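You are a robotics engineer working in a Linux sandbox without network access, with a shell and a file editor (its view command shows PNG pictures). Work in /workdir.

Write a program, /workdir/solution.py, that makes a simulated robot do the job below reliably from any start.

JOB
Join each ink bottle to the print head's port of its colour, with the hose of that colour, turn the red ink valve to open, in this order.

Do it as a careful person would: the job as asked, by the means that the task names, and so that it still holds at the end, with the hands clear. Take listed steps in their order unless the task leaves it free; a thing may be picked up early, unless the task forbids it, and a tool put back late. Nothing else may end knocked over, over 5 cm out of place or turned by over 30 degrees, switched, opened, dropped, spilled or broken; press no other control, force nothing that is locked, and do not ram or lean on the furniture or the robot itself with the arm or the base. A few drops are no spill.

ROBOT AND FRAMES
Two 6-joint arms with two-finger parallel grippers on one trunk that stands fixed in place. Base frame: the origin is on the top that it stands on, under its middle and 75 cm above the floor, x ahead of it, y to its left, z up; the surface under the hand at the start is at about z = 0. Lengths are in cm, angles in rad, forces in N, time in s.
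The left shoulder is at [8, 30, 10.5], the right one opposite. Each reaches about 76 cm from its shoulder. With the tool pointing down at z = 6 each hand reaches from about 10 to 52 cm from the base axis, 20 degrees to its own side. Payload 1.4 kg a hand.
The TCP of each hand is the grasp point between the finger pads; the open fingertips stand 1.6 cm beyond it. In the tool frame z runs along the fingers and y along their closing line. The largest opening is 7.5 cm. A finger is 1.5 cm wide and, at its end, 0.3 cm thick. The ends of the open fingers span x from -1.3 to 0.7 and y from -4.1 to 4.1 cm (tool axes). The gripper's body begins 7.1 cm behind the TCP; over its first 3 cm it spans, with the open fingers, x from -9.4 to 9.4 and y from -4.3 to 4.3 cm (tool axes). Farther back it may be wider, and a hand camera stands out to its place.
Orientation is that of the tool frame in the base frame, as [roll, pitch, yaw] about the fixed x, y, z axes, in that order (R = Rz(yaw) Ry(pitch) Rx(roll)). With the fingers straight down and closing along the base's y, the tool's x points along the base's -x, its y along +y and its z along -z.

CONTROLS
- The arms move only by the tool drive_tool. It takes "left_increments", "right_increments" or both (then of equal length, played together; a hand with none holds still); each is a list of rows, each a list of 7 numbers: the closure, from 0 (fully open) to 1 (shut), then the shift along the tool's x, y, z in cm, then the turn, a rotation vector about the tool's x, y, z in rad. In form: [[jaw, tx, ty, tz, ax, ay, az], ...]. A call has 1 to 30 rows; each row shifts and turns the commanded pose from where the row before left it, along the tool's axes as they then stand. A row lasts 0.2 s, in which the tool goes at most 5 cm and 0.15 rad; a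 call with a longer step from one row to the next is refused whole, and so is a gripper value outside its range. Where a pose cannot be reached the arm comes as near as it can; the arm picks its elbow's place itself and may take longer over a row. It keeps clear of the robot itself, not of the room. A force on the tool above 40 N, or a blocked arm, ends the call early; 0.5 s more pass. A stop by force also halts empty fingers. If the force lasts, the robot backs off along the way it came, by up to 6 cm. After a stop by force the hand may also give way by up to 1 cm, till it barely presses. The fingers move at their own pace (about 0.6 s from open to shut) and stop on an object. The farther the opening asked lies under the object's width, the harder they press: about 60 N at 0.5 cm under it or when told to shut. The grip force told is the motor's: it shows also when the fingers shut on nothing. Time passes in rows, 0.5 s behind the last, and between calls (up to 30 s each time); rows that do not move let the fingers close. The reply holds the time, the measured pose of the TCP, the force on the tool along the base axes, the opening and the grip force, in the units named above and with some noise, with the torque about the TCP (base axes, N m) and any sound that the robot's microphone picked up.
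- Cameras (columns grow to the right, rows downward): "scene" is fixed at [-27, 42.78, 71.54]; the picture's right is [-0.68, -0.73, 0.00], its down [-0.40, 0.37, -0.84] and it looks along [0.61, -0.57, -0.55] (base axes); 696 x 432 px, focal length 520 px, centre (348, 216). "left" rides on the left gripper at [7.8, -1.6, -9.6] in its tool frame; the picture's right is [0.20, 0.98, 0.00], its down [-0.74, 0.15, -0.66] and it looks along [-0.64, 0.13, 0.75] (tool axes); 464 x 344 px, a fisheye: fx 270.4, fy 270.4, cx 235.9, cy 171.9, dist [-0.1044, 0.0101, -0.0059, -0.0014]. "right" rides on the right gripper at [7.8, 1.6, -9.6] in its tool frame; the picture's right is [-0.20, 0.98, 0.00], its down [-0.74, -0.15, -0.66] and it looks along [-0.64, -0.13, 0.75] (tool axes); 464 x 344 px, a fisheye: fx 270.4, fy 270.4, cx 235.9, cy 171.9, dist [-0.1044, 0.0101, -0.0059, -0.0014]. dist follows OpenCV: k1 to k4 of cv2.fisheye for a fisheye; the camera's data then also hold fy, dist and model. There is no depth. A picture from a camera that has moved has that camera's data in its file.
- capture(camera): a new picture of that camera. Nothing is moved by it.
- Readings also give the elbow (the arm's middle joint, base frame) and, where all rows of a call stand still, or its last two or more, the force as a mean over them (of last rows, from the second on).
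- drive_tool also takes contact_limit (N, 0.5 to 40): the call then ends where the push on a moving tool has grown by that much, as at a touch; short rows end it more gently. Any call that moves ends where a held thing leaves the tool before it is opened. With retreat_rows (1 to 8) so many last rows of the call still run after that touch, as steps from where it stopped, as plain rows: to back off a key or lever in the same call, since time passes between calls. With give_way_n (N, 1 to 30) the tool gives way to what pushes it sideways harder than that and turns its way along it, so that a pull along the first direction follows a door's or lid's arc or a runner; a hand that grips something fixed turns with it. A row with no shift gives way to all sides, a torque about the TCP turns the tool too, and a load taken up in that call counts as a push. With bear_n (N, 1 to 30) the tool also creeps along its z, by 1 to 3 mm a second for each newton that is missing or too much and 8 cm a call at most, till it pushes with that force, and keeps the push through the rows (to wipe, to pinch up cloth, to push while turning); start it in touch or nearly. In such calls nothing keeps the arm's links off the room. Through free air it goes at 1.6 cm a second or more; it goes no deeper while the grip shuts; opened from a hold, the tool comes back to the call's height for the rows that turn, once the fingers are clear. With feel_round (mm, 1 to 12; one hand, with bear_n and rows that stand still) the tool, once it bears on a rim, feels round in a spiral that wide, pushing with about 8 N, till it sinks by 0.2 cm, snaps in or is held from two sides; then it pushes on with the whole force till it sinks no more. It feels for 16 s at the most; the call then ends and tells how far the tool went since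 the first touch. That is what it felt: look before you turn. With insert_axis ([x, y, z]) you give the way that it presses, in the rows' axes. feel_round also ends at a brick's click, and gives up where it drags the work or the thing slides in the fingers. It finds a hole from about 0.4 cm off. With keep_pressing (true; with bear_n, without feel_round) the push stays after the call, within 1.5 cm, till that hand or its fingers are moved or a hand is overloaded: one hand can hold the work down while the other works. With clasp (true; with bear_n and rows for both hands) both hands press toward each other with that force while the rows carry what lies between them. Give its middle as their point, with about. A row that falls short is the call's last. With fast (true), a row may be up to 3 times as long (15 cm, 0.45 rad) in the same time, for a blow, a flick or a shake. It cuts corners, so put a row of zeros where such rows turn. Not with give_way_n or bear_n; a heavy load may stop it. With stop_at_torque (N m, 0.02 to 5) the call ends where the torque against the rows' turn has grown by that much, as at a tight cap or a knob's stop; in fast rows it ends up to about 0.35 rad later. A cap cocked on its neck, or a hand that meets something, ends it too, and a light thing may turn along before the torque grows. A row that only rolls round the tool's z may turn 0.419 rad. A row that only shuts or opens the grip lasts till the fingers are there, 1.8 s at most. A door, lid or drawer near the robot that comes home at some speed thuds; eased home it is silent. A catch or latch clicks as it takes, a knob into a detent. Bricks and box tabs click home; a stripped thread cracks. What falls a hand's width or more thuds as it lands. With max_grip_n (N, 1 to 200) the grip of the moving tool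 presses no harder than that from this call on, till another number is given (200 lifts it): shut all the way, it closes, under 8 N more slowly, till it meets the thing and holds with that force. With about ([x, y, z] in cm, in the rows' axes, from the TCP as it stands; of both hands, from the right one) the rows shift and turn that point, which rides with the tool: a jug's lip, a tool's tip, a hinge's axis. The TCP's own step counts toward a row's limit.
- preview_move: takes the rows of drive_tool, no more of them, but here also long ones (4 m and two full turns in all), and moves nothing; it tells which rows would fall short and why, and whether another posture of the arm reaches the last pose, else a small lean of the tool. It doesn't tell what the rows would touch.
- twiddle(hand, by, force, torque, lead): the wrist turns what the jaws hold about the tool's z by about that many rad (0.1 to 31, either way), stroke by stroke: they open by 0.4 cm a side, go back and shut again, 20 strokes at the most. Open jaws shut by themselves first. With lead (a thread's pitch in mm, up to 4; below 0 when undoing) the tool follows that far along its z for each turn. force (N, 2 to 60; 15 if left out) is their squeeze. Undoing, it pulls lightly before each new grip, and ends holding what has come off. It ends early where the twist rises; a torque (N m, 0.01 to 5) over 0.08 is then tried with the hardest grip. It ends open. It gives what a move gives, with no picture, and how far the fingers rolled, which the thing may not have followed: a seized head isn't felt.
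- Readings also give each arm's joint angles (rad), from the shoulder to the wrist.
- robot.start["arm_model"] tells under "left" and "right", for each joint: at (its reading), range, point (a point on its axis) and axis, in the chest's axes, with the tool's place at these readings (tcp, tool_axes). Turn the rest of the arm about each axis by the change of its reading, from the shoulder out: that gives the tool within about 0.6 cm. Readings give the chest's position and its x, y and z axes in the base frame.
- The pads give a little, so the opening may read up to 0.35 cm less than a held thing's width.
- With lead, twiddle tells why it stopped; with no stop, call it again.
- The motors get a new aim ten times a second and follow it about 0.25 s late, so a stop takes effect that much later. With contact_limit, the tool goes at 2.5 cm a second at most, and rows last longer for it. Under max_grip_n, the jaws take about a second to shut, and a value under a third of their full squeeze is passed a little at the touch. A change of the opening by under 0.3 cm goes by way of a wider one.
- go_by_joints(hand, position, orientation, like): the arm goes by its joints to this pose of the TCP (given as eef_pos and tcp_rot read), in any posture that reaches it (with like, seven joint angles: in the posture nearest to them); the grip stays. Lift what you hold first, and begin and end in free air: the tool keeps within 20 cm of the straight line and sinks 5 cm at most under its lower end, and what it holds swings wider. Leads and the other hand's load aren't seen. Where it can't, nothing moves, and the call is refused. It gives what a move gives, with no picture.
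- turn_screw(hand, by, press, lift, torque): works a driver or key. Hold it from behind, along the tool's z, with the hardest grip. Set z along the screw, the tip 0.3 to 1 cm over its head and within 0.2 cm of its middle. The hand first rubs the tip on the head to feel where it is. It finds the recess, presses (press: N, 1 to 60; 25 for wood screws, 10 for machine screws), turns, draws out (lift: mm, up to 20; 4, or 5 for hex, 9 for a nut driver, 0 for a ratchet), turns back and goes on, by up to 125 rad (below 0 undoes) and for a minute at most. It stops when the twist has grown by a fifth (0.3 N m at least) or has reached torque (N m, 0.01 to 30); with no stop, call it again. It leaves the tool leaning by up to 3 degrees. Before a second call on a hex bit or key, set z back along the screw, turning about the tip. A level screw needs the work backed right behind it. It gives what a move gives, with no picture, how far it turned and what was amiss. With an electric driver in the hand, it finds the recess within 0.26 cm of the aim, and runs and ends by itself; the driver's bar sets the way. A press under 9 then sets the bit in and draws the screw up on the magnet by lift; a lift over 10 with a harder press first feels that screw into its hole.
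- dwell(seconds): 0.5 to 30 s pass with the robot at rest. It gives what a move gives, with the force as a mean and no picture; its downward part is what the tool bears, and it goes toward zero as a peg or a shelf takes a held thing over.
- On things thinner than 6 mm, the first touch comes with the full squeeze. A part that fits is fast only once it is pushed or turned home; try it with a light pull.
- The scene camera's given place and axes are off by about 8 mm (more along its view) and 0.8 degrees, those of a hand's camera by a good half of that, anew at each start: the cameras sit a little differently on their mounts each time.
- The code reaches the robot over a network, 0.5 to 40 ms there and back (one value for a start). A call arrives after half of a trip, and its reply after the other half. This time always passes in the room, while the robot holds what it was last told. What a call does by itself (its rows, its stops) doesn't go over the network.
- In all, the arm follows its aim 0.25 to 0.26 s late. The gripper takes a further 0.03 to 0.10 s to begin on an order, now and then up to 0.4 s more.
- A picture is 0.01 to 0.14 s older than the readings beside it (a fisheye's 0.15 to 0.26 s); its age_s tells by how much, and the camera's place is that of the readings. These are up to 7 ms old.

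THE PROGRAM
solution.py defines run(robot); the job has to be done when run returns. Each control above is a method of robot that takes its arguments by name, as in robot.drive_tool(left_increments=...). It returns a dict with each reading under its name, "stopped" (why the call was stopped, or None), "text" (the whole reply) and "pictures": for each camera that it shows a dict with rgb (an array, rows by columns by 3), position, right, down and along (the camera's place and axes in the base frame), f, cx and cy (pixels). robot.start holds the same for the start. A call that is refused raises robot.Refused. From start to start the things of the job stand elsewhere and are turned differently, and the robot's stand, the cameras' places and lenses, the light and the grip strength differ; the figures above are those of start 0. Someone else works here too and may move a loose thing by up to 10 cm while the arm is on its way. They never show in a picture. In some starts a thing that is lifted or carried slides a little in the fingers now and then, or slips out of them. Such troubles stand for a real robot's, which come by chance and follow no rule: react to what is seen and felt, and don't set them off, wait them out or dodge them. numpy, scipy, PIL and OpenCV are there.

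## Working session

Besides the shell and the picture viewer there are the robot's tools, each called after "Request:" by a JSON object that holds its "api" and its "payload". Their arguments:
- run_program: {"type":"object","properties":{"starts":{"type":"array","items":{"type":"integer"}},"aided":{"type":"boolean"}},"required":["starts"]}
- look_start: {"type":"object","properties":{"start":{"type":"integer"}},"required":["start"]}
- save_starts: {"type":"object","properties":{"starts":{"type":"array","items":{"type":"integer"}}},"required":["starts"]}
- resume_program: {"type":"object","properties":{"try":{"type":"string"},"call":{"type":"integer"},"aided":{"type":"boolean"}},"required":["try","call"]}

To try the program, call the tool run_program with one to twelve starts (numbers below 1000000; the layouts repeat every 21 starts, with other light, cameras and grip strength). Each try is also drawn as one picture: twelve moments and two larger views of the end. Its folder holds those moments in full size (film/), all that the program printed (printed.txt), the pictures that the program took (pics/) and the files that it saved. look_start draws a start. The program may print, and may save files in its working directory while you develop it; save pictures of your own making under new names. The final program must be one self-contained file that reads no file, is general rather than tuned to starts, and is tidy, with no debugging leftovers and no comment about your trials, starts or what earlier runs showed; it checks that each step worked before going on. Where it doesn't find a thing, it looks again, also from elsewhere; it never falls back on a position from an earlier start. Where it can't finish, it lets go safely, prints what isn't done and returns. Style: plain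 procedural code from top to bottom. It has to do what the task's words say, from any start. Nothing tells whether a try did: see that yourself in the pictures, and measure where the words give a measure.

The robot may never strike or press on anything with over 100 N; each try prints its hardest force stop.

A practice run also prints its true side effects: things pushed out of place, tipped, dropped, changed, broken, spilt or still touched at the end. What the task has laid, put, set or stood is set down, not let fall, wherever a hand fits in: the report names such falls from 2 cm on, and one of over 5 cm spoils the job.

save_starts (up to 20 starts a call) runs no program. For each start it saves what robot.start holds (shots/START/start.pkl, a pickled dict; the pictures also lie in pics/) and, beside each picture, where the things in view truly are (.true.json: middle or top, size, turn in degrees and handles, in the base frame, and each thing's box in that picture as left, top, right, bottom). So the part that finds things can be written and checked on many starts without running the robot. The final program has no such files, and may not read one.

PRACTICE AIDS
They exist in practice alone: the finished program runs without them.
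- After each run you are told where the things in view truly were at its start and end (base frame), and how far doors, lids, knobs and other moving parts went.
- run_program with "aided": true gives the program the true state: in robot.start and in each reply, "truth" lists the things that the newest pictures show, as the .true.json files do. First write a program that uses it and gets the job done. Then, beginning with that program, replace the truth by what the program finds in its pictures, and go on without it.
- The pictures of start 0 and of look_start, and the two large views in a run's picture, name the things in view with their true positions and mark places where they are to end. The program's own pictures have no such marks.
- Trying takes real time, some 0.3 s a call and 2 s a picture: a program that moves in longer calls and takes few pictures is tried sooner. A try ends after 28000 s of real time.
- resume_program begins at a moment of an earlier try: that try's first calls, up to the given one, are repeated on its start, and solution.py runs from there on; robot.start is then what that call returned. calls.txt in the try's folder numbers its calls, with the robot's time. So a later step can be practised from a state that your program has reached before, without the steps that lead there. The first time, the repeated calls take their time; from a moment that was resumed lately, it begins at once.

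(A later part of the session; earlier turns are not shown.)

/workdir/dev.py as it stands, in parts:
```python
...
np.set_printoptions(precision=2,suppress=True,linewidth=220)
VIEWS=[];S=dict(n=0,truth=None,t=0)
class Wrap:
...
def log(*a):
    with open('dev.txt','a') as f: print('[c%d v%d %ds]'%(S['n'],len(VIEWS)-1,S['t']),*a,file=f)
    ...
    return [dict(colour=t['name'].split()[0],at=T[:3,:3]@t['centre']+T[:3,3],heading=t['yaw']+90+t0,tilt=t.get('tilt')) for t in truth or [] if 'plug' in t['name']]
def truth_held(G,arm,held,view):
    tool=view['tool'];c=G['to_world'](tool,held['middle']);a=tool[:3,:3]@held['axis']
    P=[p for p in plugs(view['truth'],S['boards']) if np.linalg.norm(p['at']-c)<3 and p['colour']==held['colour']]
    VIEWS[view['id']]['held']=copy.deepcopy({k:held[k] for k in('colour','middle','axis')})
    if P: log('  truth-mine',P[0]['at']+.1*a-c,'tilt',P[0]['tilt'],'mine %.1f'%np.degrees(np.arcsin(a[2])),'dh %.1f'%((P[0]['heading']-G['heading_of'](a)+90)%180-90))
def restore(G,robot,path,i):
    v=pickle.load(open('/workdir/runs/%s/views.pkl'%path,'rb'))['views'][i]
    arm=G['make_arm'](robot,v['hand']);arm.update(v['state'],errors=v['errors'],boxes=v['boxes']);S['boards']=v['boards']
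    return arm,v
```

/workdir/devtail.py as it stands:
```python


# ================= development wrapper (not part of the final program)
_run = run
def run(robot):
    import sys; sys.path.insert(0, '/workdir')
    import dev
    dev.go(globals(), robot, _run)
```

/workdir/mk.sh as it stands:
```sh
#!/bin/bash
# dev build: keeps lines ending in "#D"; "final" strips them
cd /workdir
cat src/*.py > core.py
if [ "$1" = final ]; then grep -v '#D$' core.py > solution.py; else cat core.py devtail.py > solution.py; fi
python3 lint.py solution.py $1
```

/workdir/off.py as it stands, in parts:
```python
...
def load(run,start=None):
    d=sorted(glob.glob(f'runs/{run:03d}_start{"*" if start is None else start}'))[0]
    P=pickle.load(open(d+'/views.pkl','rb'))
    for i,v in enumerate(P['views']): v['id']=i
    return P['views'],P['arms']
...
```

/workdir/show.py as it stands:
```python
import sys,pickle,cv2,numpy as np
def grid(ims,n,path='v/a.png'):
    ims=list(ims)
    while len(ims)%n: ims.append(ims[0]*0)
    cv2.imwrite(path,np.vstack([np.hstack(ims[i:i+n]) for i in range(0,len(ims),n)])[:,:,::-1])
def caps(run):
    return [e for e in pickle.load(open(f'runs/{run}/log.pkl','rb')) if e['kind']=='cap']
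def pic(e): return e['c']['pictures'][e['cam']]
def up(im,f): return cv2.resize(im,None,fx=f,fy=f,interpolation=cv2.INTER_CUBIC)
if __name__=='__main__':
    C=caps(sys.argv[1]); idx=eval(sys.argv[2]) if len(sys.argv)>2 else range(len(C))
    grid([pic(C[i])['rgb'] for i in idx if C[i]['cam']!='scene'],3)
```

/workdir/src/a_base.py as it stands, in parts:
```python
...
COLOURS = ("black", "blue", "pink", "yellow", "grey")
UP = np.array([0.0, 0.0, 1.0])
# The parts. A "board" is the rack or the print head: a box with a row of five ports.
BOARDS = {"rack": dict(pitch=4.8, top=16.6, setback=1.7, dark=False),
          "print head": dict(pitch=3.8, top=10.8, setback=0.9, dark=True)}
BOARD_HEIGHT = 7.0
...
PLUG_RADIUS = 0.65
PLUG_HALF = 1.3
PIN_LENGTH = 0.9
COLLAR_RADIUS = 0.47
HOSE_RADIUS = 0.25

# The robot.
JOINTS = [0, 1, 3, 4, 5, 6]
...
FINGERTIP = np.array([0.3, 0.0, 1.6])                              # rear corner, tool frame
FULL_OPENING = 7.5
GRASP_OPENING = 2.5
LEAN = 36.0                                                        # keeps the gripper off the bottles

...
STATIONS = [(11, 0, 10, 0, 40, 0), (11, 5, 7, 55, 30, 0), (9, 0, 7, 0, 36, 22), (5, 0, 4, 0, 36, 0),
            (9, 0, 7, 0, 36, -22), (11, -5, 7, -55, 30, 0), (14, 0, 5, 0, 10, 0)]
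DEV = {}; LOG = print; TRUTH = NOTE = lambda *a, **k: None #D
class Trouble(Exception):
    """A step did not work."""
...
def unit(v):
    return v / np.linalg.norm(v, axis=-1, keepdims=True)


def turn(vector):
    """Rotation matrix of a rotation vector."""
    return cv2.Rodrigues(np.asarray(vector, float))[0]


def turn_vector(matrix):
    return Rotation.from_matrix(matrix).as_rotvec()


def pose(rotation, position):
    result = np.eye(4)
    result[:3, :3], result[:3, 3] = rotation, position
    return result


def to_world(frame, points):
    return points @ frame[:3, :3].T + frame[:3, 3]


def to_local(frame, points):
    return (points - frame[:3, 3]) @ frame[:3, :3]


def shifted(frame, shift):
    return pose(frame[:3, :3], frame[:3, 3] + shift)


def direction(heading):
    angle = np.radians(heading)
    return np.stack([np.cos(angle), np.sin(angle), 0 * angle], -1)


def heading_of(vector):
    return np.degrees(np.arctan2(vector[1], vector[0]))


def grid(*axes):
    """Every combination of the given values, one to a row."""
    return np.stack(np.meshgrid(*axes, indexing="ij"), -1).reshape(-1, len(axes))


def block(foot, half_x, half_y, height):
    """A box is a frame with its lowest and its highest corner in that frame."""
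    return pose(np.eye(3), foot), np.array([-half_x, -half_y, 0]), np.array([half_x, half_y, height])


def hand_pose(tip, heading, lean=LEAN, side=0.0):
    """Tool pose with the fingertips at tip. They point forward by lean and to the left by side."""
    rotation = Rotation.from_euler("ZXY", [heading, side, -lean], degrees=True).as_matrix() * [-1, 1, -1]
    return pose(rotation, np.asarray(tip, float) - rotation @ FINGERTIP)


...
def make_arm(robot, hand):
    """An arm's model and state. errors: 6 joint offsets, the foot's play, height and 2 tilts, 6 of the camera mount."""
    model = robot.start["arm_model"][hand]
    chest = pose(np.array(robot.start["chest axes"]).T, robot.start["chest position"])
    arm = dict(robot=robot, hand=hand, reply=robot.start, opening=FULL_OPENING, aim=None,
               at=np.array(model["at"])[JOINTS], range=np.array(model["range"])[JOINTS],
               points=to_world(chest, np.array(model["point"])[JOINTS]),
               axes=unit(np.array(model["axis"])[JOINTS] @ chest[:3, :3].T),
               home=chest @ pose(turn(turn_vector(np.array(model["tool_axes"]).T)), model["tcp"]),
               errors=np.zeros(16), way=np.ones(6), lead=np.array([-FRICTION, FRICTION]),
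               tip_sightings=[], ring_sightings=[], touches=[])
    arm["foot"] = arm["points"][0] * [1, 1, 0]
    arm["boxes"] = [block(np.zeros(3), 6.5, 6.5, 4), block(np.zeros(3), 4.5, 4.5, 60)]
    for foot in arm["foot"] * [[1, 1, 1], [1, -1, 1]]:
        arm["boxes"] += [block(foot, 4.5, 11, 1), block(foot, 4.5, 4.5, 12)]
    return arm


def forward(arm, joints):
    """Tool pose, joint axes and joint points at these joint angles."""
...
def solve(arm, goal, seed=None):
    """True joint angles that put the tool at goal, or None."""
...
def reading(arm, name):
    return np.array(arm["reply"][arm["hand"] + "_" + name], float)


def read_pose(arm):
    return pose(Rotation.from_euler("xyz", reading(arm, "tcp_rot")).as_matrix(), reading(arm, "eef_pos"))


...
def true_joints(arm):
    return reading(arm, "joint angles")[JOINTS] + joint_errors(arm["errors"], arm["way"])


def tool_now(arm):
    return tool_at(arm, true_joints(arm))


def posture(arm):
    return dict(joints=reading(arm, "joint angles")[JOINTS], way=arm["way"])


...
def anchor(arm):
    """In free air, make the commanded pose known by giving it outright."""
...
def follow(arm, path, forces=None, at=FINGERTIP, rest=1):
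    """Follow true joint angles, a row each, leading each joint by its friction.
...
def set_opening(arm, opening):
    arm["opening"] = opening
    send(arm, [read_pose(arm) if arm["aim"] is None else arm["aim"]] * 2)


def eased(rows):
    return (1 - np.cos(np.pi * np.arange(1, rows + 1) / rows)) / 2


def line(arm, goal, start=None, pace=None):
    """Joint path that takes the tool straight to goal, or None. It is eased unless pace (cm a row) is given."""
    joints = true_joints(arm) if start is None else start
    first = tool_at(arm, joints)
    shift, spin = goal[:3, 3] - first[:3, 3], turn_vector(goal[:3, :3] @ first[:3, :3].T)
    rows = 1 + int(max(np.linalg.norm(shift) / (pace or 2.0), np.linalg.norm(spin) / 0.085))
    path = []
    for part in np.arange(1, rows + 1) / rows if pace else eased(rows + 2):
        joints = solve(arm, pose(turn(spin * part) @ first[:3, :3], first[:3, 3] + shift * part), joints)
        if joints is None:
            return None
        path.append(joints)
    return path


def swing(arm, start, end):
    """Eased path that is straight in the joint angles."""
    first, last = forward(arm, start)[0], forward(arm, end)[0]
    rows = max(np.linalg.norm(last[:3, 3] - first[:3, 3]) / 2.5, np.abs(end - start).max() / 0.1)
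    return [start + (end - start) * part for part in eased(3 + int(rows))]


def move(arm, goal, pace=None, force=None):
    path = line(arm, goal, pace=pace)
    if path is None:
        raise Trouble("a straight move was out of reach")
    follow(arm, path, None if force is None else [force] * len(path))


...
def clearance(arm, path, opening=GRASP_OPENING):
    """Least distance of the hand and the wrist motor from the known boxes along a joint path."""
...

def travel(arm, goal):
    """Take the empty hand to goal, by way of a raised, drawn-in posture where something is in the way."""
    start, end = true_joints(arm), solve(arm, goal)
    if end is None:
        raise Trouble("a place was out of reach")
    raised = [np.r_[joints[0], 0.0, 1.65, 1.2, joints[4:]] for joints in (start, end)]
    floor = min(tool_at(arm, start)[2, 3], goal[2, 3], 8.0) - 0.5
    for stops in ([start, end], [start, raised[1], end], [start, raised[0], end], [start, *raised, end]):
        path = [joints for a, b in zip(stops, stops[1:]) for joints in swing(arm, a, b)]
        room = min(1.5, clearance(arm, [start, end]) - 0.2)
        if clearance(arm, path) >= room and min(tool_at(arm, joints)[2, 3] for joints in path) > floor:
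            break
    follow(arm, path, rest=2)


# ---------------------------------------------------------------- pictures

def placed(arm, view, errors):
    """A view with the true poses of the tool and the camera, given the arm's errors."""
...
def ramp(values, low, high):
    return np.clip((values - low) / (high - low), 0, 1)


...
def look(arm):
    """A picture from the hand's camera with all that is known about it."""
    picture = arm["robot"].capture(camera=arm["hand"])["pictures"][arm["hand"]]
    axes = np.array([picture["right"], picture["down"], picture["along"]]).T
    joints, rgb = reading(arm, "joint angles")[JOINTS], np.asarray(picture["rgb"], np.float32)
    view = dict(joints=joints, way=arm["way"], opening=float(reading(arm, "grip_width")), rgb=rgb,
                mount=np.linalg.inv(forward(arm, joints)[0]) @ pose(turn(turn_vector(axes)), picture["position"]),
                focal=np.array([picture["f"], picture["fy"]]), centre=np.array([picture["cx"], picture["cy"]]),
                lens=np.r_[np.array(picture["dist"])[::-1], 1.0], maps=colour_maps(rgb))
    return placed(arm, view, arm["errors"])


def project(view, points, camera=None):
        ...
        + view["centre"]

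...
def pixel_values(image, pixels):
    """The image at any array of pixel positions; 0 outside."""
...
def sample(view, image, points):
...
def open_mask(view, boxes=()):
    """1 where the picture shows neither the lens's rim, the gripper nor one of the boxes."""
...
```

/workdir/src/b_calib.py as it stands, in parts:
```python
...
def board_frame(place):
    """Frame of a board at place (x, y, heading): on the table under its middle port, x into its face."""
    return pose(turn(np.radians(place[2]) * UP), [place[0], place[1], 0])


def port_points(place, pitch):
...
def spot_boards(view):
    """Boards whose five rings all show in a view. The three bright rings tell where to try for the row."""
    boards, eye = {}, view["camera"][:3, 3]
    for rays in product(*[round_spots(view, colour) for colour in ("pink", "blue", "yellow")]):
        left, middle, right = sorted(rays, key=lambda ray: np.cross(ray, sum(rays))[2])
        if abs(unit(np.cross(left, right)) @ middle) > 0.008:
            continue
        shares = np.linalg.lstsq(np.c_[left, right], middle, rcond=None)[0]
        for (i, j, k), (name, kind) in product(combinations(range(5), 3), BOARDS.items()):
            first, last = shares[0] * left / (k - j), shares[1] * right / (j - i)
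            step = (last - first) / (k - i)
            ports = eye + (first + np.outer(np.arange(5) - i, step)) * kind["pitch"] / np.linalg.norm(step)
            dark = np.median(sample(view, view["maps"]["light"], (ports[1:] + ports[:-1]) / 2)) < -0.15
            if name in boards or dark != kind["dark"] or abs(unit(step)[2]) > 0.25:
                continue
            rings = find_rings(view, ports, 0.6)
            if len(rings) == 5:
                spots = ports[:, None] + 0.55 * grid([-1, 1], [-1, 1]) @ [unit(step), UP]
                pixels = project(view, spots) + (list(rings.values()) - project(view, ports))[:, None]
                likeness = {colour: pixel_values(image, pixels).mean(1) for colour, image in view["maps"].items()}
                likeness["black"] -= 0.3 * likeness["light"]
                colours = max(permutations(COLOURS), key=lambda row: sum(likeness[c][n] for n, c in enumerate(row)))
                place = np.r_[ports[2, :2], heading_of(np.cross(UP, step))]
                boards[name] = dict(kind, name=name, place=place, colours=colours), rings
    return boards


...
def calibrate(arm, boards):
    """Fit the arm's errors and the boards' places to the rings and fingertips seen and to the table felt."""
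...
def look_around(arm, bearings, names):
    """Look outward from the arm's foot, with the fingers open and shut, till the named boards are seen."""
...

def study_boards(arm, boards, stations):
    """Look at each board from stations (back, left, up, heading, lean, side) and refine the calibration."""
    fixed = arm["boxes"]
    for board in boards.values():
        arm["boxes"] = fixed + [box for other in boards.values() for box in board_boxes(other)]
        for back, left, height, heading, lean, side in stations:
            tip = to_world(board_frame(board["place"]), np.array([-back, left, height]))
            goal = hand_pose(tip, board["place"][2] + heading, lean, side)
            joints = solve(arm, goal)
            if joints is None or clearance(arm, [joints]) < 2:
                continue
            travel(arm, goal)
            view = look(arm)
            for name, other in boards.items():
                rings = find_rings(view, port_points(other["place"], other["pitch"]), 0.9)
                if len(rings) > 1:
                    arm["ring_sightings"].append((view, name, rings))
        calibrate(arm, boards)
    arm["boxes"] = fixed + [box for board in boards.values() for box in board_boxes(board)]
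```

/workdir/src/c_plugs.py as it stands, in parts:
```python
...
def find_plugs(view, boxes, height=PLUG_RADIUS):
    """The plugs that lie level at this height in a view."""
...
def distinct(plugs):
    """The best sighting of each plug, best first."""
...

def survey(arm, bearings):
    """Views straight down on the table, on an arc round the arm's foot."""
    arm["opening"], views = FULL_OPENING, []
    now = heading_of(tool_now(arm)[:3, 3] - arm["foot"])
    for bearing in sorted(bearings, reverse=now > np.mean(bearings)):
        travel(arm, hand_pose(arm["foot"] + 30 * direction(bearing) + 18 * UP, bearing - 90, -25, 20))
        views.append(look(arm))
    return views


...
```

```bash
cd /workdir && python3 - <<'E'
s=open('src/a_base.py').read()
s=s.replace('''BOARDS = {"rack": dict(pitch=4.8, top=16.6, setback=1.7, dark=False),
          "print head": dict(pitch=3.8, top=10.8, setback=0.9, dark=True)}''','''BOARDS = {"print head": dict(pitch=3.8, top=10.8, setback=0.9, dark=True),
          "rack": dict(pitch=4.8, top=16.6, setback=1.7, dark=False)}''')
s=s.replace('''COLLAR_RADIUS = 0.47
HOSE_RADIUS = 0.25
''','''HOSE_REACH = 46.0                                                  # from a port, with some slack
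PADDLE_LEVELS = (4.1, 5.9)                                         # the valve's red handle
PADDLE_OFFSET = 0.4                                                # from its middle to its pivot
OPEN_TURN = -90.0
''')
s=s.replace("LEAN = 36.0 ","LEAN = 38.0 ")
s=s.replace('''def grid(*axes):''','''def level_frame(origin, heading):
    return pose(turn(np.radians(heading) * UP), origin)


def grid(*axes):''')
s=s.replace('''def block(foot, half_x, half_y, height):
    """A box is a frame with its lowest and its highest corner in that frame."""
    return pose(np.eye(3), foot),''','''def block(foot, half_x, half_y, height, heading=0.0):
    """A box is a frame with its lowest and its highest corner in that frame."""
    return level_frame(foot, heading),''')
s=s.replace('''    arm["foot"] = arm["points"][0] * [1, 1, 0]
''','''    arm["foot"], arm["rest"] = arm["points"][0] * [1, 1, 0], shifted(read_pose(arm), 3 * UP)
''')
s=s.replace('''    joints, rgb = reading(arm, "joint angles")[JOINTS], np.asarray(picture["rgb"], np.float32)
    view = dict(joints=joints, way=arm["way"], opening=float(reading(arm, "grip_width")), rgb=rgb,
                mount=np.linalg.inv(forward(arm, joints)[0]) @ pose(turn(turn_vector(axes)), picture["position"]),
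''','''    view, rgb = posture(arm), np.asarray(picture["rgb"], np.float32)
    mount = np.linalg.inv(forward(arm, view["joints"])[0]) @ pose(turn(turn_vector(axes)), picture["position"])
    view.update(opening=float(reading(arm, "grip_width")), rgb=rgb, mount=mount,
''')
open('src/a_base.py','w').write(s)

s=open('src/b_calib.py').read()
s=s.replace("return pose(turn(np.radians(place[2]) * UP), [place[0], place[1], 0])","return level_frame([place[0], place[1], 0], place[2])")
s=s.replace("def study_boards(arm, boards, stations):","def study_boards(arm, boards):").replace('''"""Look at each board from stations (back, left, up, heading, lean, side) and refine the calibration."""''','''"""Look at each board from the stations and refine the calibration."""''').replace("side in stations:","side in STATIONS:")
open('src/b_calib.py','w').write(s)

s=open('src/c_plugs.py').read()
s=s[:s.index('def survey(')]+'''def survey(arm, bearings, reach=30):
    """Views straight down on the table, on an arc round the arm's foot."""
    arm["opening"], views = FULL_OPENING, []
    now = heading_of(tool_now(arm)[:3, 3] - arm["foot"])
    for bearing in sorted(bearings, reverse=bool(now > np.mean(bearings))):
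        travel(arm, hand_pose(arm["foot"] + reach * direction(bearing) + 18 * UP, bearing - 90, -25, 20))
        views.append(look(arm))
    return views


def free_spots(arm, views, near, heading):
    """Spots round near, nearest first, where the views show bare table enough for a plug and the fingers."""
    spots = near * [1, 1, 0] + grid(np.arange(-20, 21), np.arange(-20, 21), [0])
    area = to_world(level_frame(0.3 * UP, heading), grid(np.arange(-3, 3.6, 0.4), np.arange(-2.8, 2.9, 0.4), [0]))
    taken, seen = 0, 0
    for view in views:
        shown = open_mask(view, arm["boxes"])
        values = sample(view, np.dstack([view["maps"]["any"] * shown, shown]), spots[:, None] + area)
        taken, seen = np.maximum(taken, values[..., 0].mean(1)), np.maximum(seen, values[..., 1])
    costs = np.linalg.norm(spots - near, axis=1) + 600 * np.maximum(taken - 0.005, 0) + 60 * (1 - seen.mean(1))
    return spots[np.argsort(costs)]


def feel_table(arm, boards):
    """Touch bare spots of the table, so that the calibration knows how it lies."""
    views = survey(arm, range(-70, 71, 28))
    arm["opening"] = 0.0
    for reach, bearing in ((25, -62), (37, -42), (40, 55), (28, 68)):
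        heading = np.copysign(80, bearing)
        for spot in free_spots(arm, views, arm["foot"] + reach * direction(bearing), heading)[:30]:
            above = hand_pose(spot + 2 * UP, heading)
            if can_take(arm, [above, shifted(above, -3 * UP)], 1.5):
                travel(arm, above)
                move(arm, shifted(above, -2.7 * UP), pace=0.27, touching=True)
                arm["touches"].append(posture(arm))
                LOG('touch', spot, to_world(tool_now(arm), FINGERTIP), reading(arm, 'ft_force')) #D
                move(arm, shifted(above, 4 * UP))
                break
    calibrate(arm, boards)


def search(arm, board, other, colours, attempt):
    """Loose plugs of these colours for a board, the handiest first, and the views. Later attempts look wider."""
    side = np.sign(board["place"][1] - other["place"][1])
    bearings = np.arange(70 - 7 * (attempt % 3), -75 if attempt else 10, -25)
    views = survey(arm, side * bearings, (30, 35, 25)[attempt % 3])
    plugs = [plug for view in views for plug in find_plugs(view, arm["boxes"])
             if plug["at"][0] > 4 and np.linalg.norm(plug["at"] - arm["foot"]) < 60]
    for plug in plugs:
        plug["outward"] = side * (plug["at"][1] - (board["place"][1] + other["place"][1]) / 2)
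        plug["cost"] = -plug["at"][0] + 40 * plug["crowding"] + 200 * max(0.85 - plug["score"], 0) \\
            - 4 * min(plug["outward"], 0)
    plugs = [plug for plug in distinct(plugs) if plug["colour"] in colours
             and (attempt or plug["outward"] > 0 and plug["score"] > 0.75)]
    LOG('seen', [(p['colour'], p['at'][:2].round().tolist(), int(p['heading']), round(float(p['score']), 2), round(float(p['crowding']), 2)) for p in sorted(plugs, key=lambda plug: plug["cost"])]) #D
    return sorted(plugs, key=lambda plug: plug["cost"]), views


def seated_colours(arm, board):
    """The colours whose plugs are seen to be home in a board."""
    arm["opening"], frame = FULL_OPENING, board_frame(board["place"])
    for left in (-4, 4):
        travel(arm, hand_pose(to_world(frame, np.array([-6, left, 12])), board["place"][2], 18))
        look(arm)
    return set(COLOURS)

'''
open('src/c_plugs.py','w').write(s)

s=open('src/a_base.py').read()
s=s.replace('''def move(arm, goal, pace=None, force=None):
    path = line(arm, goal, pace=pace)
    if path is None:
        raise Trouble("a straight move was out of reach")
    follow(arm, path, None if force is None else [force] * len(path))
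''','''def move(arm, goal, pace=None, touching=False):
    path = line(arm, goal, pace=pace)
    follow(arm, path, np.zeros((len(path), 3)) if touching else None, rest=1 + touching)
''')
s=s.replace('''straight to goal, or None. It is eased''','''straight to goal. It is eased''').replace('''        if joints is None:
            return None
        path.append(joints)''','''        if joints is None:
            raise Trouble("a straight move was out of reach")
        path.append(joints)''')
s=s.replace('''def travel(arm, goal):''','''def can_take(arm, goals, room):
    """Whether the tool can take these poses with so much room to the boxes, and clear of the robot itself."""
    path = [solve(arm, goal) for goal in goals]
    if any(joints is None for joints in path) or clearance(arm, path) < room:
        return False
    aims = [arm["aim"]] + [forward(arm, joints - arm["errors"][:6])[0] for joints in path]
    rows = [np.r_[0.5, to_local(last, aim[:3, 3]), turn_vector(last[:3, :3].T @ aim[:3, :3])].tolist()
            for last, aim in zip(aims, aims[1:])]
    text = arm["robot"].preview_move(**{arm["hand"] + "_increments": rows})["text"]
    if "fall short" in text: LOG('preview', text[:400].replace('\\n', ' ')) #D
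    return "fall short" not in text


def travel(arm, goal):''')
open('src/a_base.py','w').write(s)
E
grep -rn -i "preview" runs/*/printed.txt runs/*/calls.txt | head -5; grep -rn "fall short" runs/*/*.txt | cut -c1-600 | head
```

```text
runs/015_start10/calls.txt:79:79 124.0 s preview_move
runs/015_start10/calls.txt:80:80 124.1 s preview_move
runs/015_start13/calls.txt:81:81 122.0 s preview_move
runs/015_start13/calls.txt:82:82 122.0 s preview_move
runs/015_start3/calls.txt:79:79 122.7 s preview_move
runs/015_start10/dev.txt:7:[c79 v37 124s] {'stopped': None, 'text': "right hand would fall short: row 1 (row 1: the arm would meet the robot's body; short by 12.4 cm and 0.0 rad; no clear posture reaches the last pose from here; it does with the tool turned by [-0.192, 0.157, 0.07] rad about the base axes)", 'right hand would fall short': "row 1 (row 1: the arm would meet the robot's body; short by 12.4 cm and 0.0 rad; no clear posture reaches the last pose from here; it does with the tool turned by [-0.192, 0.157, 0.07] rad about the base axes)", 'truth': [{'name': 'yellow ink hose', 'centre'
runs/015_start13/dev.txt:6:[c81 v38 122s] {'stopped': None, 'text': 'right hand would fall short: row 1 (row 1: the arm would meet the other arm; short by 16.2 cm and 0.0 rad; another posture of the arm reaches the last pose)', 'right hand would fall short': 'row 1 (row 1: the arm would meet the other arm; short by 16.2 cm and 0.0 rad; another posture of the arm reaches the last pose)', 'truth': [{'name': 'yellow ink hose', 'centre': [19.6, -15.2, 0.3], 'corners': [[16.7, -40.7, 0.6], [16.7, -40.7, 0.6], [22.7, 10.2, 0.6], [22.7, 10.2, 0.6]], 'top_z': 0.6}, {'name': 'yellow hose plug', 'centre
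runs/015_start3/dev.txt:7:[c79 v37 122s] {'stopped': None, 'text': "right hand would fall short: row 1 (row 1: the arm would meet the robot's body; short by 22.0 cm and 0.0 rad; no clear posture reaches the last pose from here; it does with the tool turned by [0.0, 0.227, 0.14] rad about the base axes)", 'right hand would fall short': "row 1 (row 1: the arm would meet the robot's body; short by 22.0 cm and 0.0 rad; no clear posture reaches the last pose from here; it does with the tool turned by [0.0, 0.227, 0.14] rad about the base axes)", 'truth': [{'name': 'yellow ink hose', 'centre': [18.2
```

```bash
cd /workdir && cat > t1.py <<'E'
from off import *
ims=[]
for s in (1,2,5,8,11,14):
    S=pickle.load(open(f'shots/{s}/start.pkl','rb'));print(s,S['left_eef_pos'],S['right_eef_pos'])
    a=S['pictures']['scene']['rgb'][88:,:330];b=S['pictures']['left']['rgb'][::-1,::-1]
    ims.append(np.hstack([a,b]))
G(ims,2)
E
python3 t1.py
```

```text
1 [39.67, 29.57, 12.14] [19.38, -52.66, 12.39]
2 [39.81, 29.55, 10.69] [19.3, -52.68, 12.44]
5 [39.68, 29.54, 12.96] [19.32, -52.66, 12.36]
8 [39.31, 29.55, 12.3] [19.32, -52.69, 12.38]
11 [39.68, 29.58, 12.76] [19.05, -52.27, 12.38]
14 [39.62, 29.56, 11.75] [19.31, -52.53, 12.34]
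```

View /workdir/v/a.png

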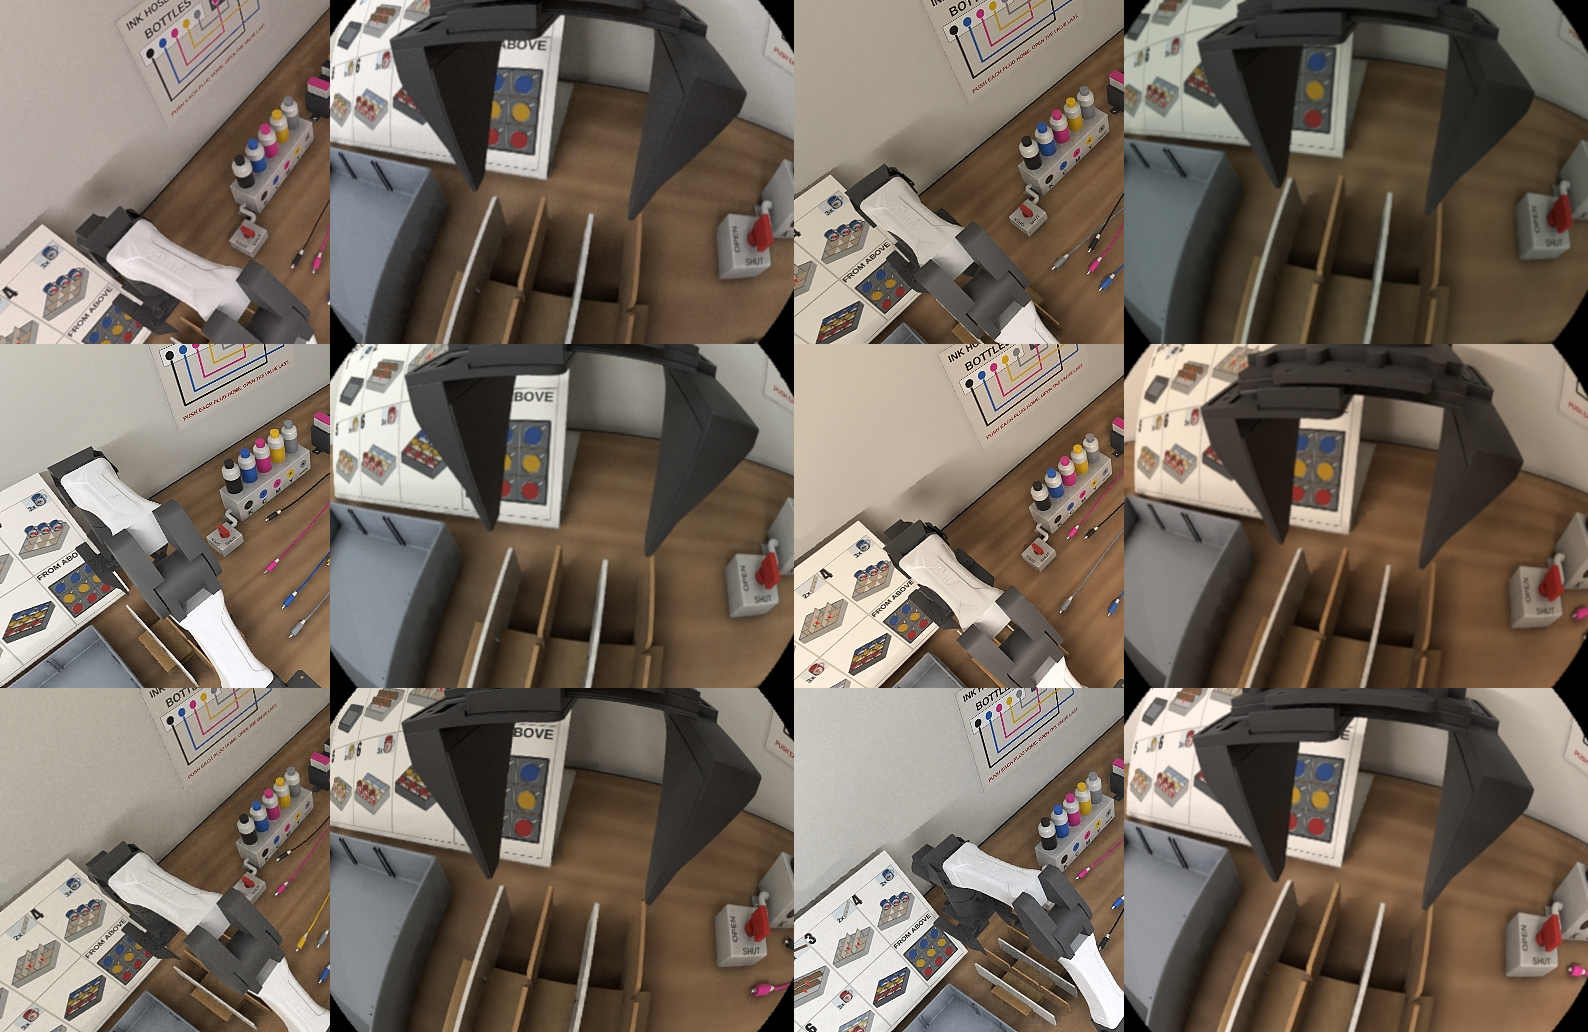

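```bash
cd /workdir && python3 - <<'E'
import json,glob
for f in glob.glob('shots/1/pics/*left*.true.json'):
    J=json.load(open(f))
    for t in (J if isinstance(J,list) else J.get('things',J.get('truth',[]))): print(t['name'],t.get('centre'),t.get('top_z'),t.get('size'))
s=open('src/a_base.py').read()
s=s.replace('''    arm["foot"], arm["rest"] = arm["points"][0] * [1, 1, 0], shifted(read_pose(arm), 3 * UP)
''','''    arm["foot"] = arm["points"][0] * [1, 1, 0]
''')
s=s.replace('''    aims = [arm["aim"]] + [forward(arm, joints - arm["errors"][:6])[0] for joints in path]
''','''    path = list(np.linspace(true_joints(arm), path[0], 6)[1:]) + path[1:]
    aims = [arm["aim"]] + [forward(arm, joints - arm["errors"][:6])[0] for joints in path]
''')
s=s.replace('''

# ---------------------------------------------------------------- pictures''','''

def park(arm):
    bearing = np.copysign(30, arm["foot"][1])
    travel(arm, hand_pose(arm["foot"] + 22 * direction(bearing) + 18 * UP, bearing, 0))


# ---------------------------------------------------------------- pictures''')
open('src/a_base.py','w').write(s)
s=open('src/c_plugs.py').read()
s=s.replace("def free_spots(arm, views, near, heading):","def free_spots(arm, views, near, heading, width):").replace("bare table enough for a plug and the fingers","a bare strip of table, so wide to each side")
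s=s.replace("np.arange(-20, 21), np.arange(-20, 21)","np.arange(-12, 13), np.arange(-12, 13)").replace("np.arange(-2.8, 2.9, 0.4)","np.linspace(-width, width, 15)").replace("direction(bearing), heading)[:30]","direction(bearing), heading, 1.3)[:30]")
open('src/c_plugs.py','w').write(s)
E
cat > src/d_hand.py <<'E'

# ---------------------------------------------------------------- handling a plug
# A plug's frame has its origin in the middle of the body and x toward the pin. A grip is that frame in the tool's.

def plan_grasp(arm, plug, kinds=GRASPS):
    """The least awkward way to set the fingers round a plug, or None."""
    tip = (plug["at"] - 0.4 * direction(plug["heading"])) * [1, 1, 0]
    for (flip, lean), side in product(kinds, (0, 10, -10, 20, -20, 30, -30)):
        heading = plug["heading"] + flip
        goal = hand_pose(tip + 0.7 * abs(np.sin(np.radians(side))) * UP, heading, lean, side)
        lift = np.cross(direction(heading), goal[:3, 1])
        above = hand_pose(tip + 5 * lift + direction(heading), heading, lean - 10, side)
        if can_take(arm, [above, goal], 0.3):
            return dict(goal=goal, above=above, lift=lift, fit=(flip, lean) == GRASPS[0])
    return None


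def descend(arm, goal, lift):
    """Bring the fingertips down to goal, slowly at the last."""
    path = line(arm, shifted(goal, 2.5 * lift), pace=0.9)
    path += line(arm, shifted(goal, 1.2 * lift), path[-1], pace=0.55)
    path += line(arm, shifted(goal, -0.15 * lift), path[-1], pace=0.27)
    follow(arm, path, np.zeros((len(path), 3)), rest=1)


def holding(arm):
    return arm["opening"] == 0 and reading(arm, "grip_width") > 0.8


def pick_up(arm, plug):
    """Look at a plug from close by, grasp and lift it. Gives the grip, and whether it is fit for plugging in."""
    arm["opening"], moved = GRASP_OPENING, np.inf
    for _ in range(4):
        grasp = plan_grasp(arm, plug)
        if grasp is None:
            raise Trouble("a plug lay out of reach")
        if moved < 1.2:
            break
        travel(arm, grasp["above"])
        found = [other for other in find_plugs(look(arm), arm["boxes"]) if other["colour"] == plug["colour"]
                 and np.linalg.norm(other["at"] - plug["at"]) < 5]
        if not found:
            raise Trouble("a plug was not where it had been seen")
        moved, plug = np.linalg.norm(found[0]["at"] - plug["at"]), found[0]
        LOG('close look', plug['colour'], plug['at'], plug['heading'], 'score %.2f crowd %.2f moved %.2f' % (plug['score'], plug['crowding'], moved), grasp['fit'], 'side %d' % round(np.degrees(np.arccos(min(1, grasp['lift'][2]))))) #D
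    descend(arm, grasp["goal"], grasp["lift"])
    set_opening(arm, 0.0)
    grip = np.linalg.inv(tool_now(arm)) @ level_frame(plug["at"], plug["heading"])
    LOG('shut', to_local(level_frame(plug['at'] * [1, 1, 0], plug['heading']), to_world(tool_now(arm), FINGERTIP)), reading(arm, 'grip_width')) #D
    move(arm, shifted(grasp["goal"], 4.5 * grasp["lift"]))
    axis = unit(grip[:3, 0] * [1, 0, 1])
    across = np.array([0, np.sign(grip[1, 1]), 0])
    return pose(np.c_[axis, across, np.cross(axis, across)], grip[:3, 3] * [1, 0, 1]), grasp["fit"]


def carry(arm, goal):
    """Take the held plug to goal, straight or else by a detour round what is in the way."""
    start, options = tool_now(arm), []
    halfway = turn(turn_vector(goal[:3, :3] @ start[:3, :3].T) / 2) @ start[:3, :3]
    for part, shift in product((0.5, 0.15), ([0, 0, 0], [-4, 0, 0], [6, 0, 0], [-4, 0, 4], [-8, 0, 6])):
        try:
            path = line(arm, pose(halfway, start[:3, 3] + part * (goal - start)[:3, 3] + shift), pace=1.6)
            path += line(arm, goal, path[-1], pace=1.6)
        except Trouble:
            continue
        options.append((clearance(arm, path, 2 * PLUG_RADIUS), path))
        if options[-1][0] > min(1.5, clearance(arm, [true_joints(arm), path[-1]], 2 * PLUG_RADIUS) - 0.2):
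            break
    if not options:
        raise Trouble("there was no way to carry a plug")
    follow(arm, max(options, key=lambda option: option[0])[1], rest=3)
    if not holding(arm):
        raise Trouble("a plug was not in the fingers")


def let_go(arm):
    set_opening(arm, GRASP_OPENING)
    tool = tool_now(arm)
    move(arm, shifted(tool, 3.5 * UP - 3 * tool[:3, 2] * [1, 1, 0]))


def put_down(arm, grip, views, near, heading, tether):
    """Lay the held plug on a bare spot where it can be grasped well, and within its hose's reach of tether."""
    for spot in free_spots(arm, views, near, heading, 2.8)[:120]:
        goal = level_frame(spot + PLUG_RADIUS * UP, heading) @ np.linalg.inv(grip)
        if np.linalg.norm(spot - tether) < HOSE_REACH and can_take(arm, [goal, hand_pose(spot, heading)], 2):
            LOG('put down', spot, heading) #D
            carry(arm, shifted(goal, 4.5 * UP))
            descend(arm, shifted(goal, 0.2 * UP), UP)
            let_go(arm)
            return
    raise Trouble("there was no bare spot for a plug")


def measure_grip(view, grip):
    """Fit the outline of the held plug, which shows from behind and a little above, to the edges in a view."""
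    along, radius, angle, sign, weight = np.array([(a, r, t, s, w) for a, r, ts, s, w in OUTLINE for t in ts]).T
    spokes, foot = direction(angle)[:, ::-1], along == -PLUG_HALF
    rim = np.outer(along + PLUG_HALF, [1, 0, 0]) + radius[:, None] * spokes
    camera, image = np.linalg.inv(view["tool"]) @ view["camera"], np.sqrt(cv2.GaussianBlur(view["rgb"], (0, 0), 0.6))
    rear = grip[:3, 3] - PLUG_HALF * grip[:3, 0]
    sight = unit(rear - camera[:3, 3])
    across = unit(np.cross(grip[:3, 2], sight))
    trials = grid([0], 0.08 * np.arange(-4, 5), 0.08 * np.arange(-12, 13), 2.5 * np.arange(-6, 7), [0])
    for scale in (2, 1, 1, 1, 1, 0.5, 0.5, 0.5, 0.25, 0.25, 0.12):
        if scale < 2:
            trials = trials[best] + scale * grid(*[[-1, 0, 1]] * 5) * [0.25, 0.04, 0.04, 1.5, 1.5]
        rotations = grip[:3, :3] @ Rotation.from_euler("YZ", trials[:, 3:], degrees=True).as_matrix()
        rears = rear + trials[:, :3] @ [sight, across, np.cross(sight, across)]
        middles = rears + PLUG_HALF * rotations[..., 0]
        points = (rim + (0.04 + 0.02 * scale) * np.array([-spokes, spokes]))[:, None] @ rotations.swapaxes(1, 2)
        inner, outer = pixel_values(image, project(view, points + rears[:, None], camera))
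        darker = ramp(np.median(inner[:, foot].min(2), axis=1)[:, None] - inner.min(2), 0.3, 1.2)
        contrast = np.linalg.norm(inner - outer, axis=2) * darker
        edges = np.where(sign == 0, 1.2 * contrast / (contrast + 0.7),
                         np.log1p(1.5 * np.maximum(sign * (inner.min(2) - outer.min(2)), 0)))
        doubt = 2 * trials[:, 0] ** 2 + np.minimum(80 * middles[:, 1] ** 2, 8) \
            + 2 * np.log1p((trials[:, 3] / 4) ** 2 + (trials[:, 4] / 3) ** 2)
        best = (edges @ weight - doubt).argmax()
    LOG('grip', trials[best], 'edges %.2f collar %.2f' % (edges[best] @ weight / weight.sum(), edges[best][foot].mean())) #D
    return pose(rotations[best], middles[best])


# ---------------------------------------------------------------- plugging in

def plugging_pose(grip, pin, heading):
    """Tool pose that has the end of the plug's pin at pin, with the plug as level as the gripper's lean allows."""
    droop = np.radians(max(LEAST_LEAN - np.degrees(np.arcsin(grip[2, 0])), 0))
    frame = level_frame(pin, heading) @ pose(turn([0, -droop, 0]), np.zeros(3))
    return shifted(frame, -(PLUG_HALF + PIN_LENGTH) * frame[:3, 0]) @ np.linalg.inv(grip)


def well_held(grip):
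    lean, tip = np.degrees(np.arcsin(grip[2, 0])), to_local(grip, FINGERTIP)
    LOG('held lean %.1f' % lean, tip) #D
    return LEAST_LEAN - 3 < lean < LEAN + 10 and -1.3 < tip[0] < 0.35


def run_up(arm, goal, inward):
    """Come to goal from behind with every joint sliding one way, so that friction acts the same each time."""
    end = line(arm, goal)[-1]
    stroke = end - line(arm, shifted(goal, -2 * inward), end)[-1]
    start = end - np.sign(stroke) * np.maximum(np.abs(stroke), 0.028)
    follow(arm, swing(arm, true_joints(arm), start) + [start] + [start + (end - start) * part for part in eased(8)])


def press(arm, grip, mouth, heading, steps):
    """Take the pin through steps of (depth in the port, push along it). Tells whether it snapped in."""
    path = [line(arm, plugging_pose(grip, mouth + depth * direction(heading), heading))[-1] for depth, _ in steps]
    pin = to_world(grip, np.array([PLUG_HALF + PIN_LENGTH, 0, 0]))
    follow(arm, path, [force * direction(heading) for _, force in steps], pin)
    LOG('pushed', to_world(tool_now(arm), pin) - mouth, reading(arm, 'ft_force'), 'SNAP' if "snap" in arm["reply"]["text"] else 'no snap') #D
    return "snap" in arm["reply"]["text"]


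def plug_in(arm, grip, port, heading):
    """Push the held plug home. Where it does not snap in, it is drawn back and its present grip is given."""
    inward = direction(heading)
    for offset in PORT_TRIES + [None]:
        carry(arm, plugging_pose(grip, port - 4.5 * inward + 2.4 * UP, heading))
        view = look(arm)
        grip = measure_grip(view, grip)
        TRUTH(arm, grip, view) #D
        if offset is None or not well_held(grip):
            return grip
        mouth = to_world(level_frame(port, heading), np.array(offset))
        goal = plugging_pose(grip, mouth - 0.6 * inward, heading)
        for _ in range(4):
            run_up(arm, goal, inward)
            miss = to_world(tool_now(arm), to_local(goal, mouth)) - mouth
            LOG('run-up', miss) #D
            if np.linalg.norm(np.cross(miss, inward)) < 0.1:
                break
        TRUTH(arm, grip, look(arm)) #D
        if press(arm, grip, mouth, heading, PUSH):
            TRUTH(arm, grip, look(arm)) #D
            let_go(arm)
            return None
        press(arm, grip, mouth, heading, PULL)

E
cat > src/e_valve.py <<'E'

# ---------------------------------------------------------------- valve

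def paddle_footprint(views, near, span):
    """The points on the table round near over which the views show red at the heights of the valve's paddle."""
    spots = near + grid(*[np.linspace(-span, span, 121)] * 2, [0])
    red, seen = 0, 0.3
    for view in views:
        shown = open_mask(view)
        values = np.min([sample(view, np.dstack([view["maps"]["red"] * shown, shown]), spots + level * UP)
                         for level in PADDLE_LEVELS], axis=0)
        red, seen = red + (values[:, 0] > 0.5), seen + values[:, 1]
    count, labels = cv2.connectedComponents(((red > 0.7 * seen) & (red > 1)).reshape(121, 121).astype(np.uint8))
    if count < 2:
        raise Trouble("the valve was not found")
    return spots[labels.ravel() == 1 + np.bincount(labels.ravel())[1:].argmax()]


def sight_paddle(arm, near, ahead):
    """The pivot of the paddle and the heading of its short end, which is about ahead when the valve is shut."""
    arm["opening"], views = FULL_OPENING, []
    for heading in ahead + np.array([0, -40, -80]):
        travel(arm, hand_pose(near + 11 * UP - direction(heading), heading, 25))
        views.append(look(arm))
    spots = paddle_footprint(views, near, 5)
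    heading = heading_of(np.linalg.svd(spots - spots.mean(0), full_matrices=False)[2][0])
    heading = (heading - ahead + 135) % 180 + ahead - 135
    LOG('paddle', spots.mean(0), heading, len(spots), np.ptp(to_local(level_frame(near, heading), spots), axis=0)) #D
    return spots.mean(0) + PADDLE_OFFSET * direction(heading), heading


def find_valve(arm):
    """Calibrate the arm on the rack and find the valve beside it."""
    boards = look_around(arm, [-35, -45, -55, -65], ["rack"])
    study_boards(arm, boards)
    rack = boards["rack"]
    spots = paddle_footprint([view for view, _, _ in arm["ring_sightings"]], board_frame(rack["place"])[:3, 3], 24)
    LOG('valve near', spots.mean(0), len(spots)) #D
    pivot, heading = sight_paddle(arm, spots.mean(0), rack["place"][2])
    return dict(pivot=pivot, heading=heading, by_rack=to_local(board_frame(rack["place"]), pivot))


def valve_boxes(valve, rack):
    foot = to_world(board_frame(rack["place"]), valve["by_rack"])
    return [block(foot, 3.1, 3.3, 3.2, rack["place"][2]), block(foot, 2.4, 0.9, 6.3, rack["place"][2])]


def open_valve(arm, valve):
    """Turn the paddle a quarter turn, in stages so that nothing is forced, till it is seen to stand open."""
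    goal = valve["heading"] + OPEN_TURN
    for beyond in (3, 6, 9, None):
        pivot, heading = sight_paddle(arm, valve["pivot"], valve["heading"])
        if abs(heading - goal) < 6:
            return
        if beyond is None:
            raise Trouble("the valve did not turn all the way")
        tip, arm["opening"] = pivot + PADDLE_LEVELS[0] * UP, 3.5
        travel(arm, hand_pose(tip + 4 * UP, heading, VALVE_LEAN))
        move(arm, hand_pose(tip, heading, VALVE_LEAN), pace=0.5)
        set_opening(arm, 0.0)
        LOG('valve grip', reading(arm, 'grip_width'), to_world(tool_now(arm), FINGERTIP) - tip) #D
        for stage in np.linspace(heading, goal + np.copysign(beyond, OPEN_TURN), 7)[1:]:
            move(arm, hand_pose(tip, stage, VALVE_LEAN), pace=1, touching=True)
            LOG('valve', stage, heading_of(tool_now(arm)[:3, 1]) - 90, to_world(tool_now(arm), FINGERTIP) - tip, reading(arm, 'torque')) #D
            if tool_now(arm)[:3, 1] @ direction(stage + 90) < np.cos(np.radians(12)):
                break
        set_opening(arm, 3.5)
        move(arm, shifted(tool_now(arm), 5 * UP))

E
cat > src/z_run.py <<'E'

# ---------------------------------------------------------------- the job

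def recover(arm):
    """After a stop: set down what is held, draw back into free air and make the commanded pose known again."""
    for step in ("back", "lower", "open", "raise"):
        try:
            tool = tool_now(arm)
            height = to_world(tool, FINGERTIP)[2]
            if step == "back" and holding(arm) and clearance(arm, [true_joints(arm)]) < 3 and height > 2:
                move(arm, shifted(tool, -4 * unit(tool[:3, 3] - arm["foot"]) * [1, 1, 0]), touching=True)
            elif step == "lower" and holding(arm) and clearance(arm, [true_joints(arm)]) > 2:
                move(arm, shifted(tool, (0.4 - height) * UP), pace=0.4, touching=True)
            elif step == "open":
                set_opening(arm, max(arm["opening"], GRASP_OPENING))
            elif step == "raise" and height < 10:
                move(arm, shifted(tool, 4 * UP - 2 * tool[:3, 2]), touching=True)
        except Trouble:
            continue
    anchor(arm)


def join_end(arm, board, other, colours, attempt, failures):
    """Put one plug of one of these colours into a board. Gives its colour, or None if it has to be tried again."""
    plugs, views = search(arm, board, other, colours, attempt)
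    plugs.sort(key=lambda plug: sum(np.linalg.norm(plug["at"] - spot) < 1.5 for spot in failures))
    plug = next((plug for plug in plugs if plan_grasp(arm, plug)), None)
    if plug is None:
        raise Trouble("no plug was found within reach")
    failures.append(plug["at"])
    port, tether = (port_points(b["place"], b["pitch"])[b["colours"].index(plug["colour"])] for b in (board, other))
    grip, fit = pick_up(arm, plug)
    if fit:
        grip = plug_in(arm, grip, port, board["place"][2])
    if grip is None:
        return plug["colour"]
    side = np.sign(board["place"][1] - other["place"][1])
    near = (plug["at"] + to_world(board_frame(board["place"]), np.array([-14, 10 * side, 0]))) / 2
    heading = board["place"][2] + 60 * side if grip[1, 1] > 0 else heading_of(near - arm["foot"]) + 85 * side
    put_down(arm, grip, views, near, heading, tether if plug["colour"] in other["joined"] else near)
    return None


def join_hoses(arm, boards):
    """Join hose after hose, and look over all plugs at the end; one that has come out is put in again."""
    head, rack = boards["print head"], boards["rack"]
    attempt, failures = 0, []
    for _ in range(45):
        try:
            if len(head["joined"] & rack["joined"]) == len(COLOURS):
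                for board in (rack, head):
                    board["joined"] = seated_colours(arm, board)
                if len(head["joined"] & rack["joined"]) == len(COLOURS):
                    return
            jobs = [(rack, head, head["joined"] - rack["joined"]), (head, rack, set(COLOURS) - head["joined"])]
            jobs = [job for job in jobs if job[2]]
            board, other, colours = jobs[attempt // 3 % len(jobs)]
            attempt += 1
            colour = join_end(arm, board, other, colours, attempt - 1, failures)
            if colour:
                board["joined"].add(colour)
                attempt, failures = 0, []
        except Trouble as trouble:
            print("Trying again:", trouble)
            recover(arm)
    raise Trouble("not every plug went in")


def run(robot):
    left, right = make_arm(robot, "left"), make_arm(robot, "right")
    boards, arm = {}, left
    try:
        anchor(left)
        valve = find_valve(left)
        if DEV.get('valve_only'): open_valve(left, valve); return #D
        park(left)

        arm = right
        anchor(right)
        boards = look_around(right, [-35, -10, 15, 40], BOARDS)
        DEV['boards'] = boards #D
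        right["boxes"] += valve_boxes(valve, boards["rack"])
        study_boards(right, boards)
        feel_table(right, boards)
        join_hoses(right, boards)
        park(right)

        arm = left
        open_valve(left, valve)
        park(left)
    except (Trouble, robot.Refused) as trouble:
        print("Stopped:", trouble)
        recover(arm)
E
python3 - <<'E'
import os;os.chdir('/workdir')
s=open('src/a_base.py').read()
s=s.replace('''# The robot.''','''# Arcs of a plug's outline: place along it, radius, angles from its top, 1 or -1 if whiter inside or outside, weight.
OUTLINE = [(-PLUG_HALF, 0.46, np.linspace(-100, 100, 15), 1, 1.0), (-1.7, 0.42, (-100, 100), 1, 1.5),
           (-2.05, 0.38, (-100, 100), 1, 1.5), (-2.5, 0.25, np.linspace(-70, 70, 7), -1, 1.0),
           (-1.25, 0.64, np.linspace(-130, 130, 20), 0, 0.8), (1.25, 0.65, np.linspace(-40, 40, 9), 0, 1.5)]

# The robot.''')
s=s.replace('''LEAN = 38.0                                                        # keeps the gripper off the bottles
''','''LEAST_LEAN = 34.0                                                  # keeps the gripper off the bottles
LEAN = 38.0
VALVE_LEAN = 25.0

# Ways to grasp a plug (turn from its heading, lean). Only the first is fit for plugging in.
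GRASPS = [(0, LEAN), (0, 10), (0, -20), (180, 10), (180, LEAN)]
# Where the pin is aimed, from the port's middle, and the steps (depth, force in N) that push it in and free it.
PORT_TRIES = [(0, 0, 0.05), (0, 0, 0.27), (0, 0, -0.17)]
PUSH = [(-0.45, 0), (-0.3, 0), (-0.15, 0), (0, 0), (0.12, 0), (0.25, 0), (0.3, 2), (0.35, 5), (0.4, 8), (0.5, 11),
        (0.6, 14), (0.7, 17), (0.8, 18), (0.8, 18), (0.8, 18), (0.8, 12), (0.8, 6), (0.8, 2)]
PULL = [(0, 0), (-0.5, 0), (-1, 0), (-1.5, 0), (-2, 0)]
''')
open('src/a_base.py','w').write(s)
s=open('src/b_calib.py').read()
s=s.replace("place=place, colours=colours), rings","place=place, colours=colours, joined=set()), rings")
open('src/b_calib.py','w').write(s)
s=open('dev.py').read()
a=s.index('def truth_held');b=s.index('def restore')
s=s[:a]+'''def truth_held(G,arm,grip,view):
    W=view['tool']@grip;c=W[:3,3];a=W[:3,0]
    P=sorted([p for p in plugs(view['truth'],S['boards']) if np.linalg.norm(p['at']-c)<2],key=lambda p:np.linalg.norm(p['at']-c))
    VIEWS[view['id']]['grip']=grip.copy()
    if P: log('  truth-mine',P[0]['at']+.1*a-c,'tilt',P[0]['tilt'],'mine %.1f'%np.degrees(np.arcsin(a[2])))
'''+s[b:]
s=s.replace("S=dict(n=0,truth=None,t=0)","S=dict(n=0,truth=None,t=0,**eval(open('/workdir/opts.txt').read()))")
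open('dev.py','w').write(s)
E
echo "dict(valve_only=1)" > opts.txt; ./mk.sh
```

```text
yellow ink hose [16.8, -21.8, 0.3] 0.6 None
yellow hose plug [16.1, 5.9, 0.6] None [1.3, 1.3, 4.6]
yellow hose plug [17.8, -49.4, 0.6] None [1.3, 1.3, 4.6]
grey ink hose [25.8, -30.4, 0.3] 0.6 None
grey hose plug [24.4, -2.7, 0.6] None [1.3, 1.3, 4.6]
grey hose plug [27.3, -58.0, 0.6] None [1.3, 1.3, 4.6]
blue ink hose [20.8, -15.3, 0.3] 0.6 None
blue hose plug [20.7, 12.3, 0.6] None [1.3, 1.3, 4.6]
blue hose plug [21.0, -43.0, 0.6] None [1.3, 1.3, 4.6]
black ink hose [31.1, -18.1, 0.3] 0.6 None
black hose plug [31.3, 9.5, 0.6] None [1.3, 1.3, 4.6]
black hose plug [30.4, -45.7, 0.6] None [1.3, 1.3, 4.6]
pink ink hose [31.6, -19.1, 0.4] 0.7 None
pink hose plug [27.2, 8.2, 0.6] None [1.3, 1.3, 4.6]
pink hose plug [35.3, -46.5, 0.6] None [1.3, 1.3, 4.6]
red ink valve [42.7, 10.5, 4.6] None None
```

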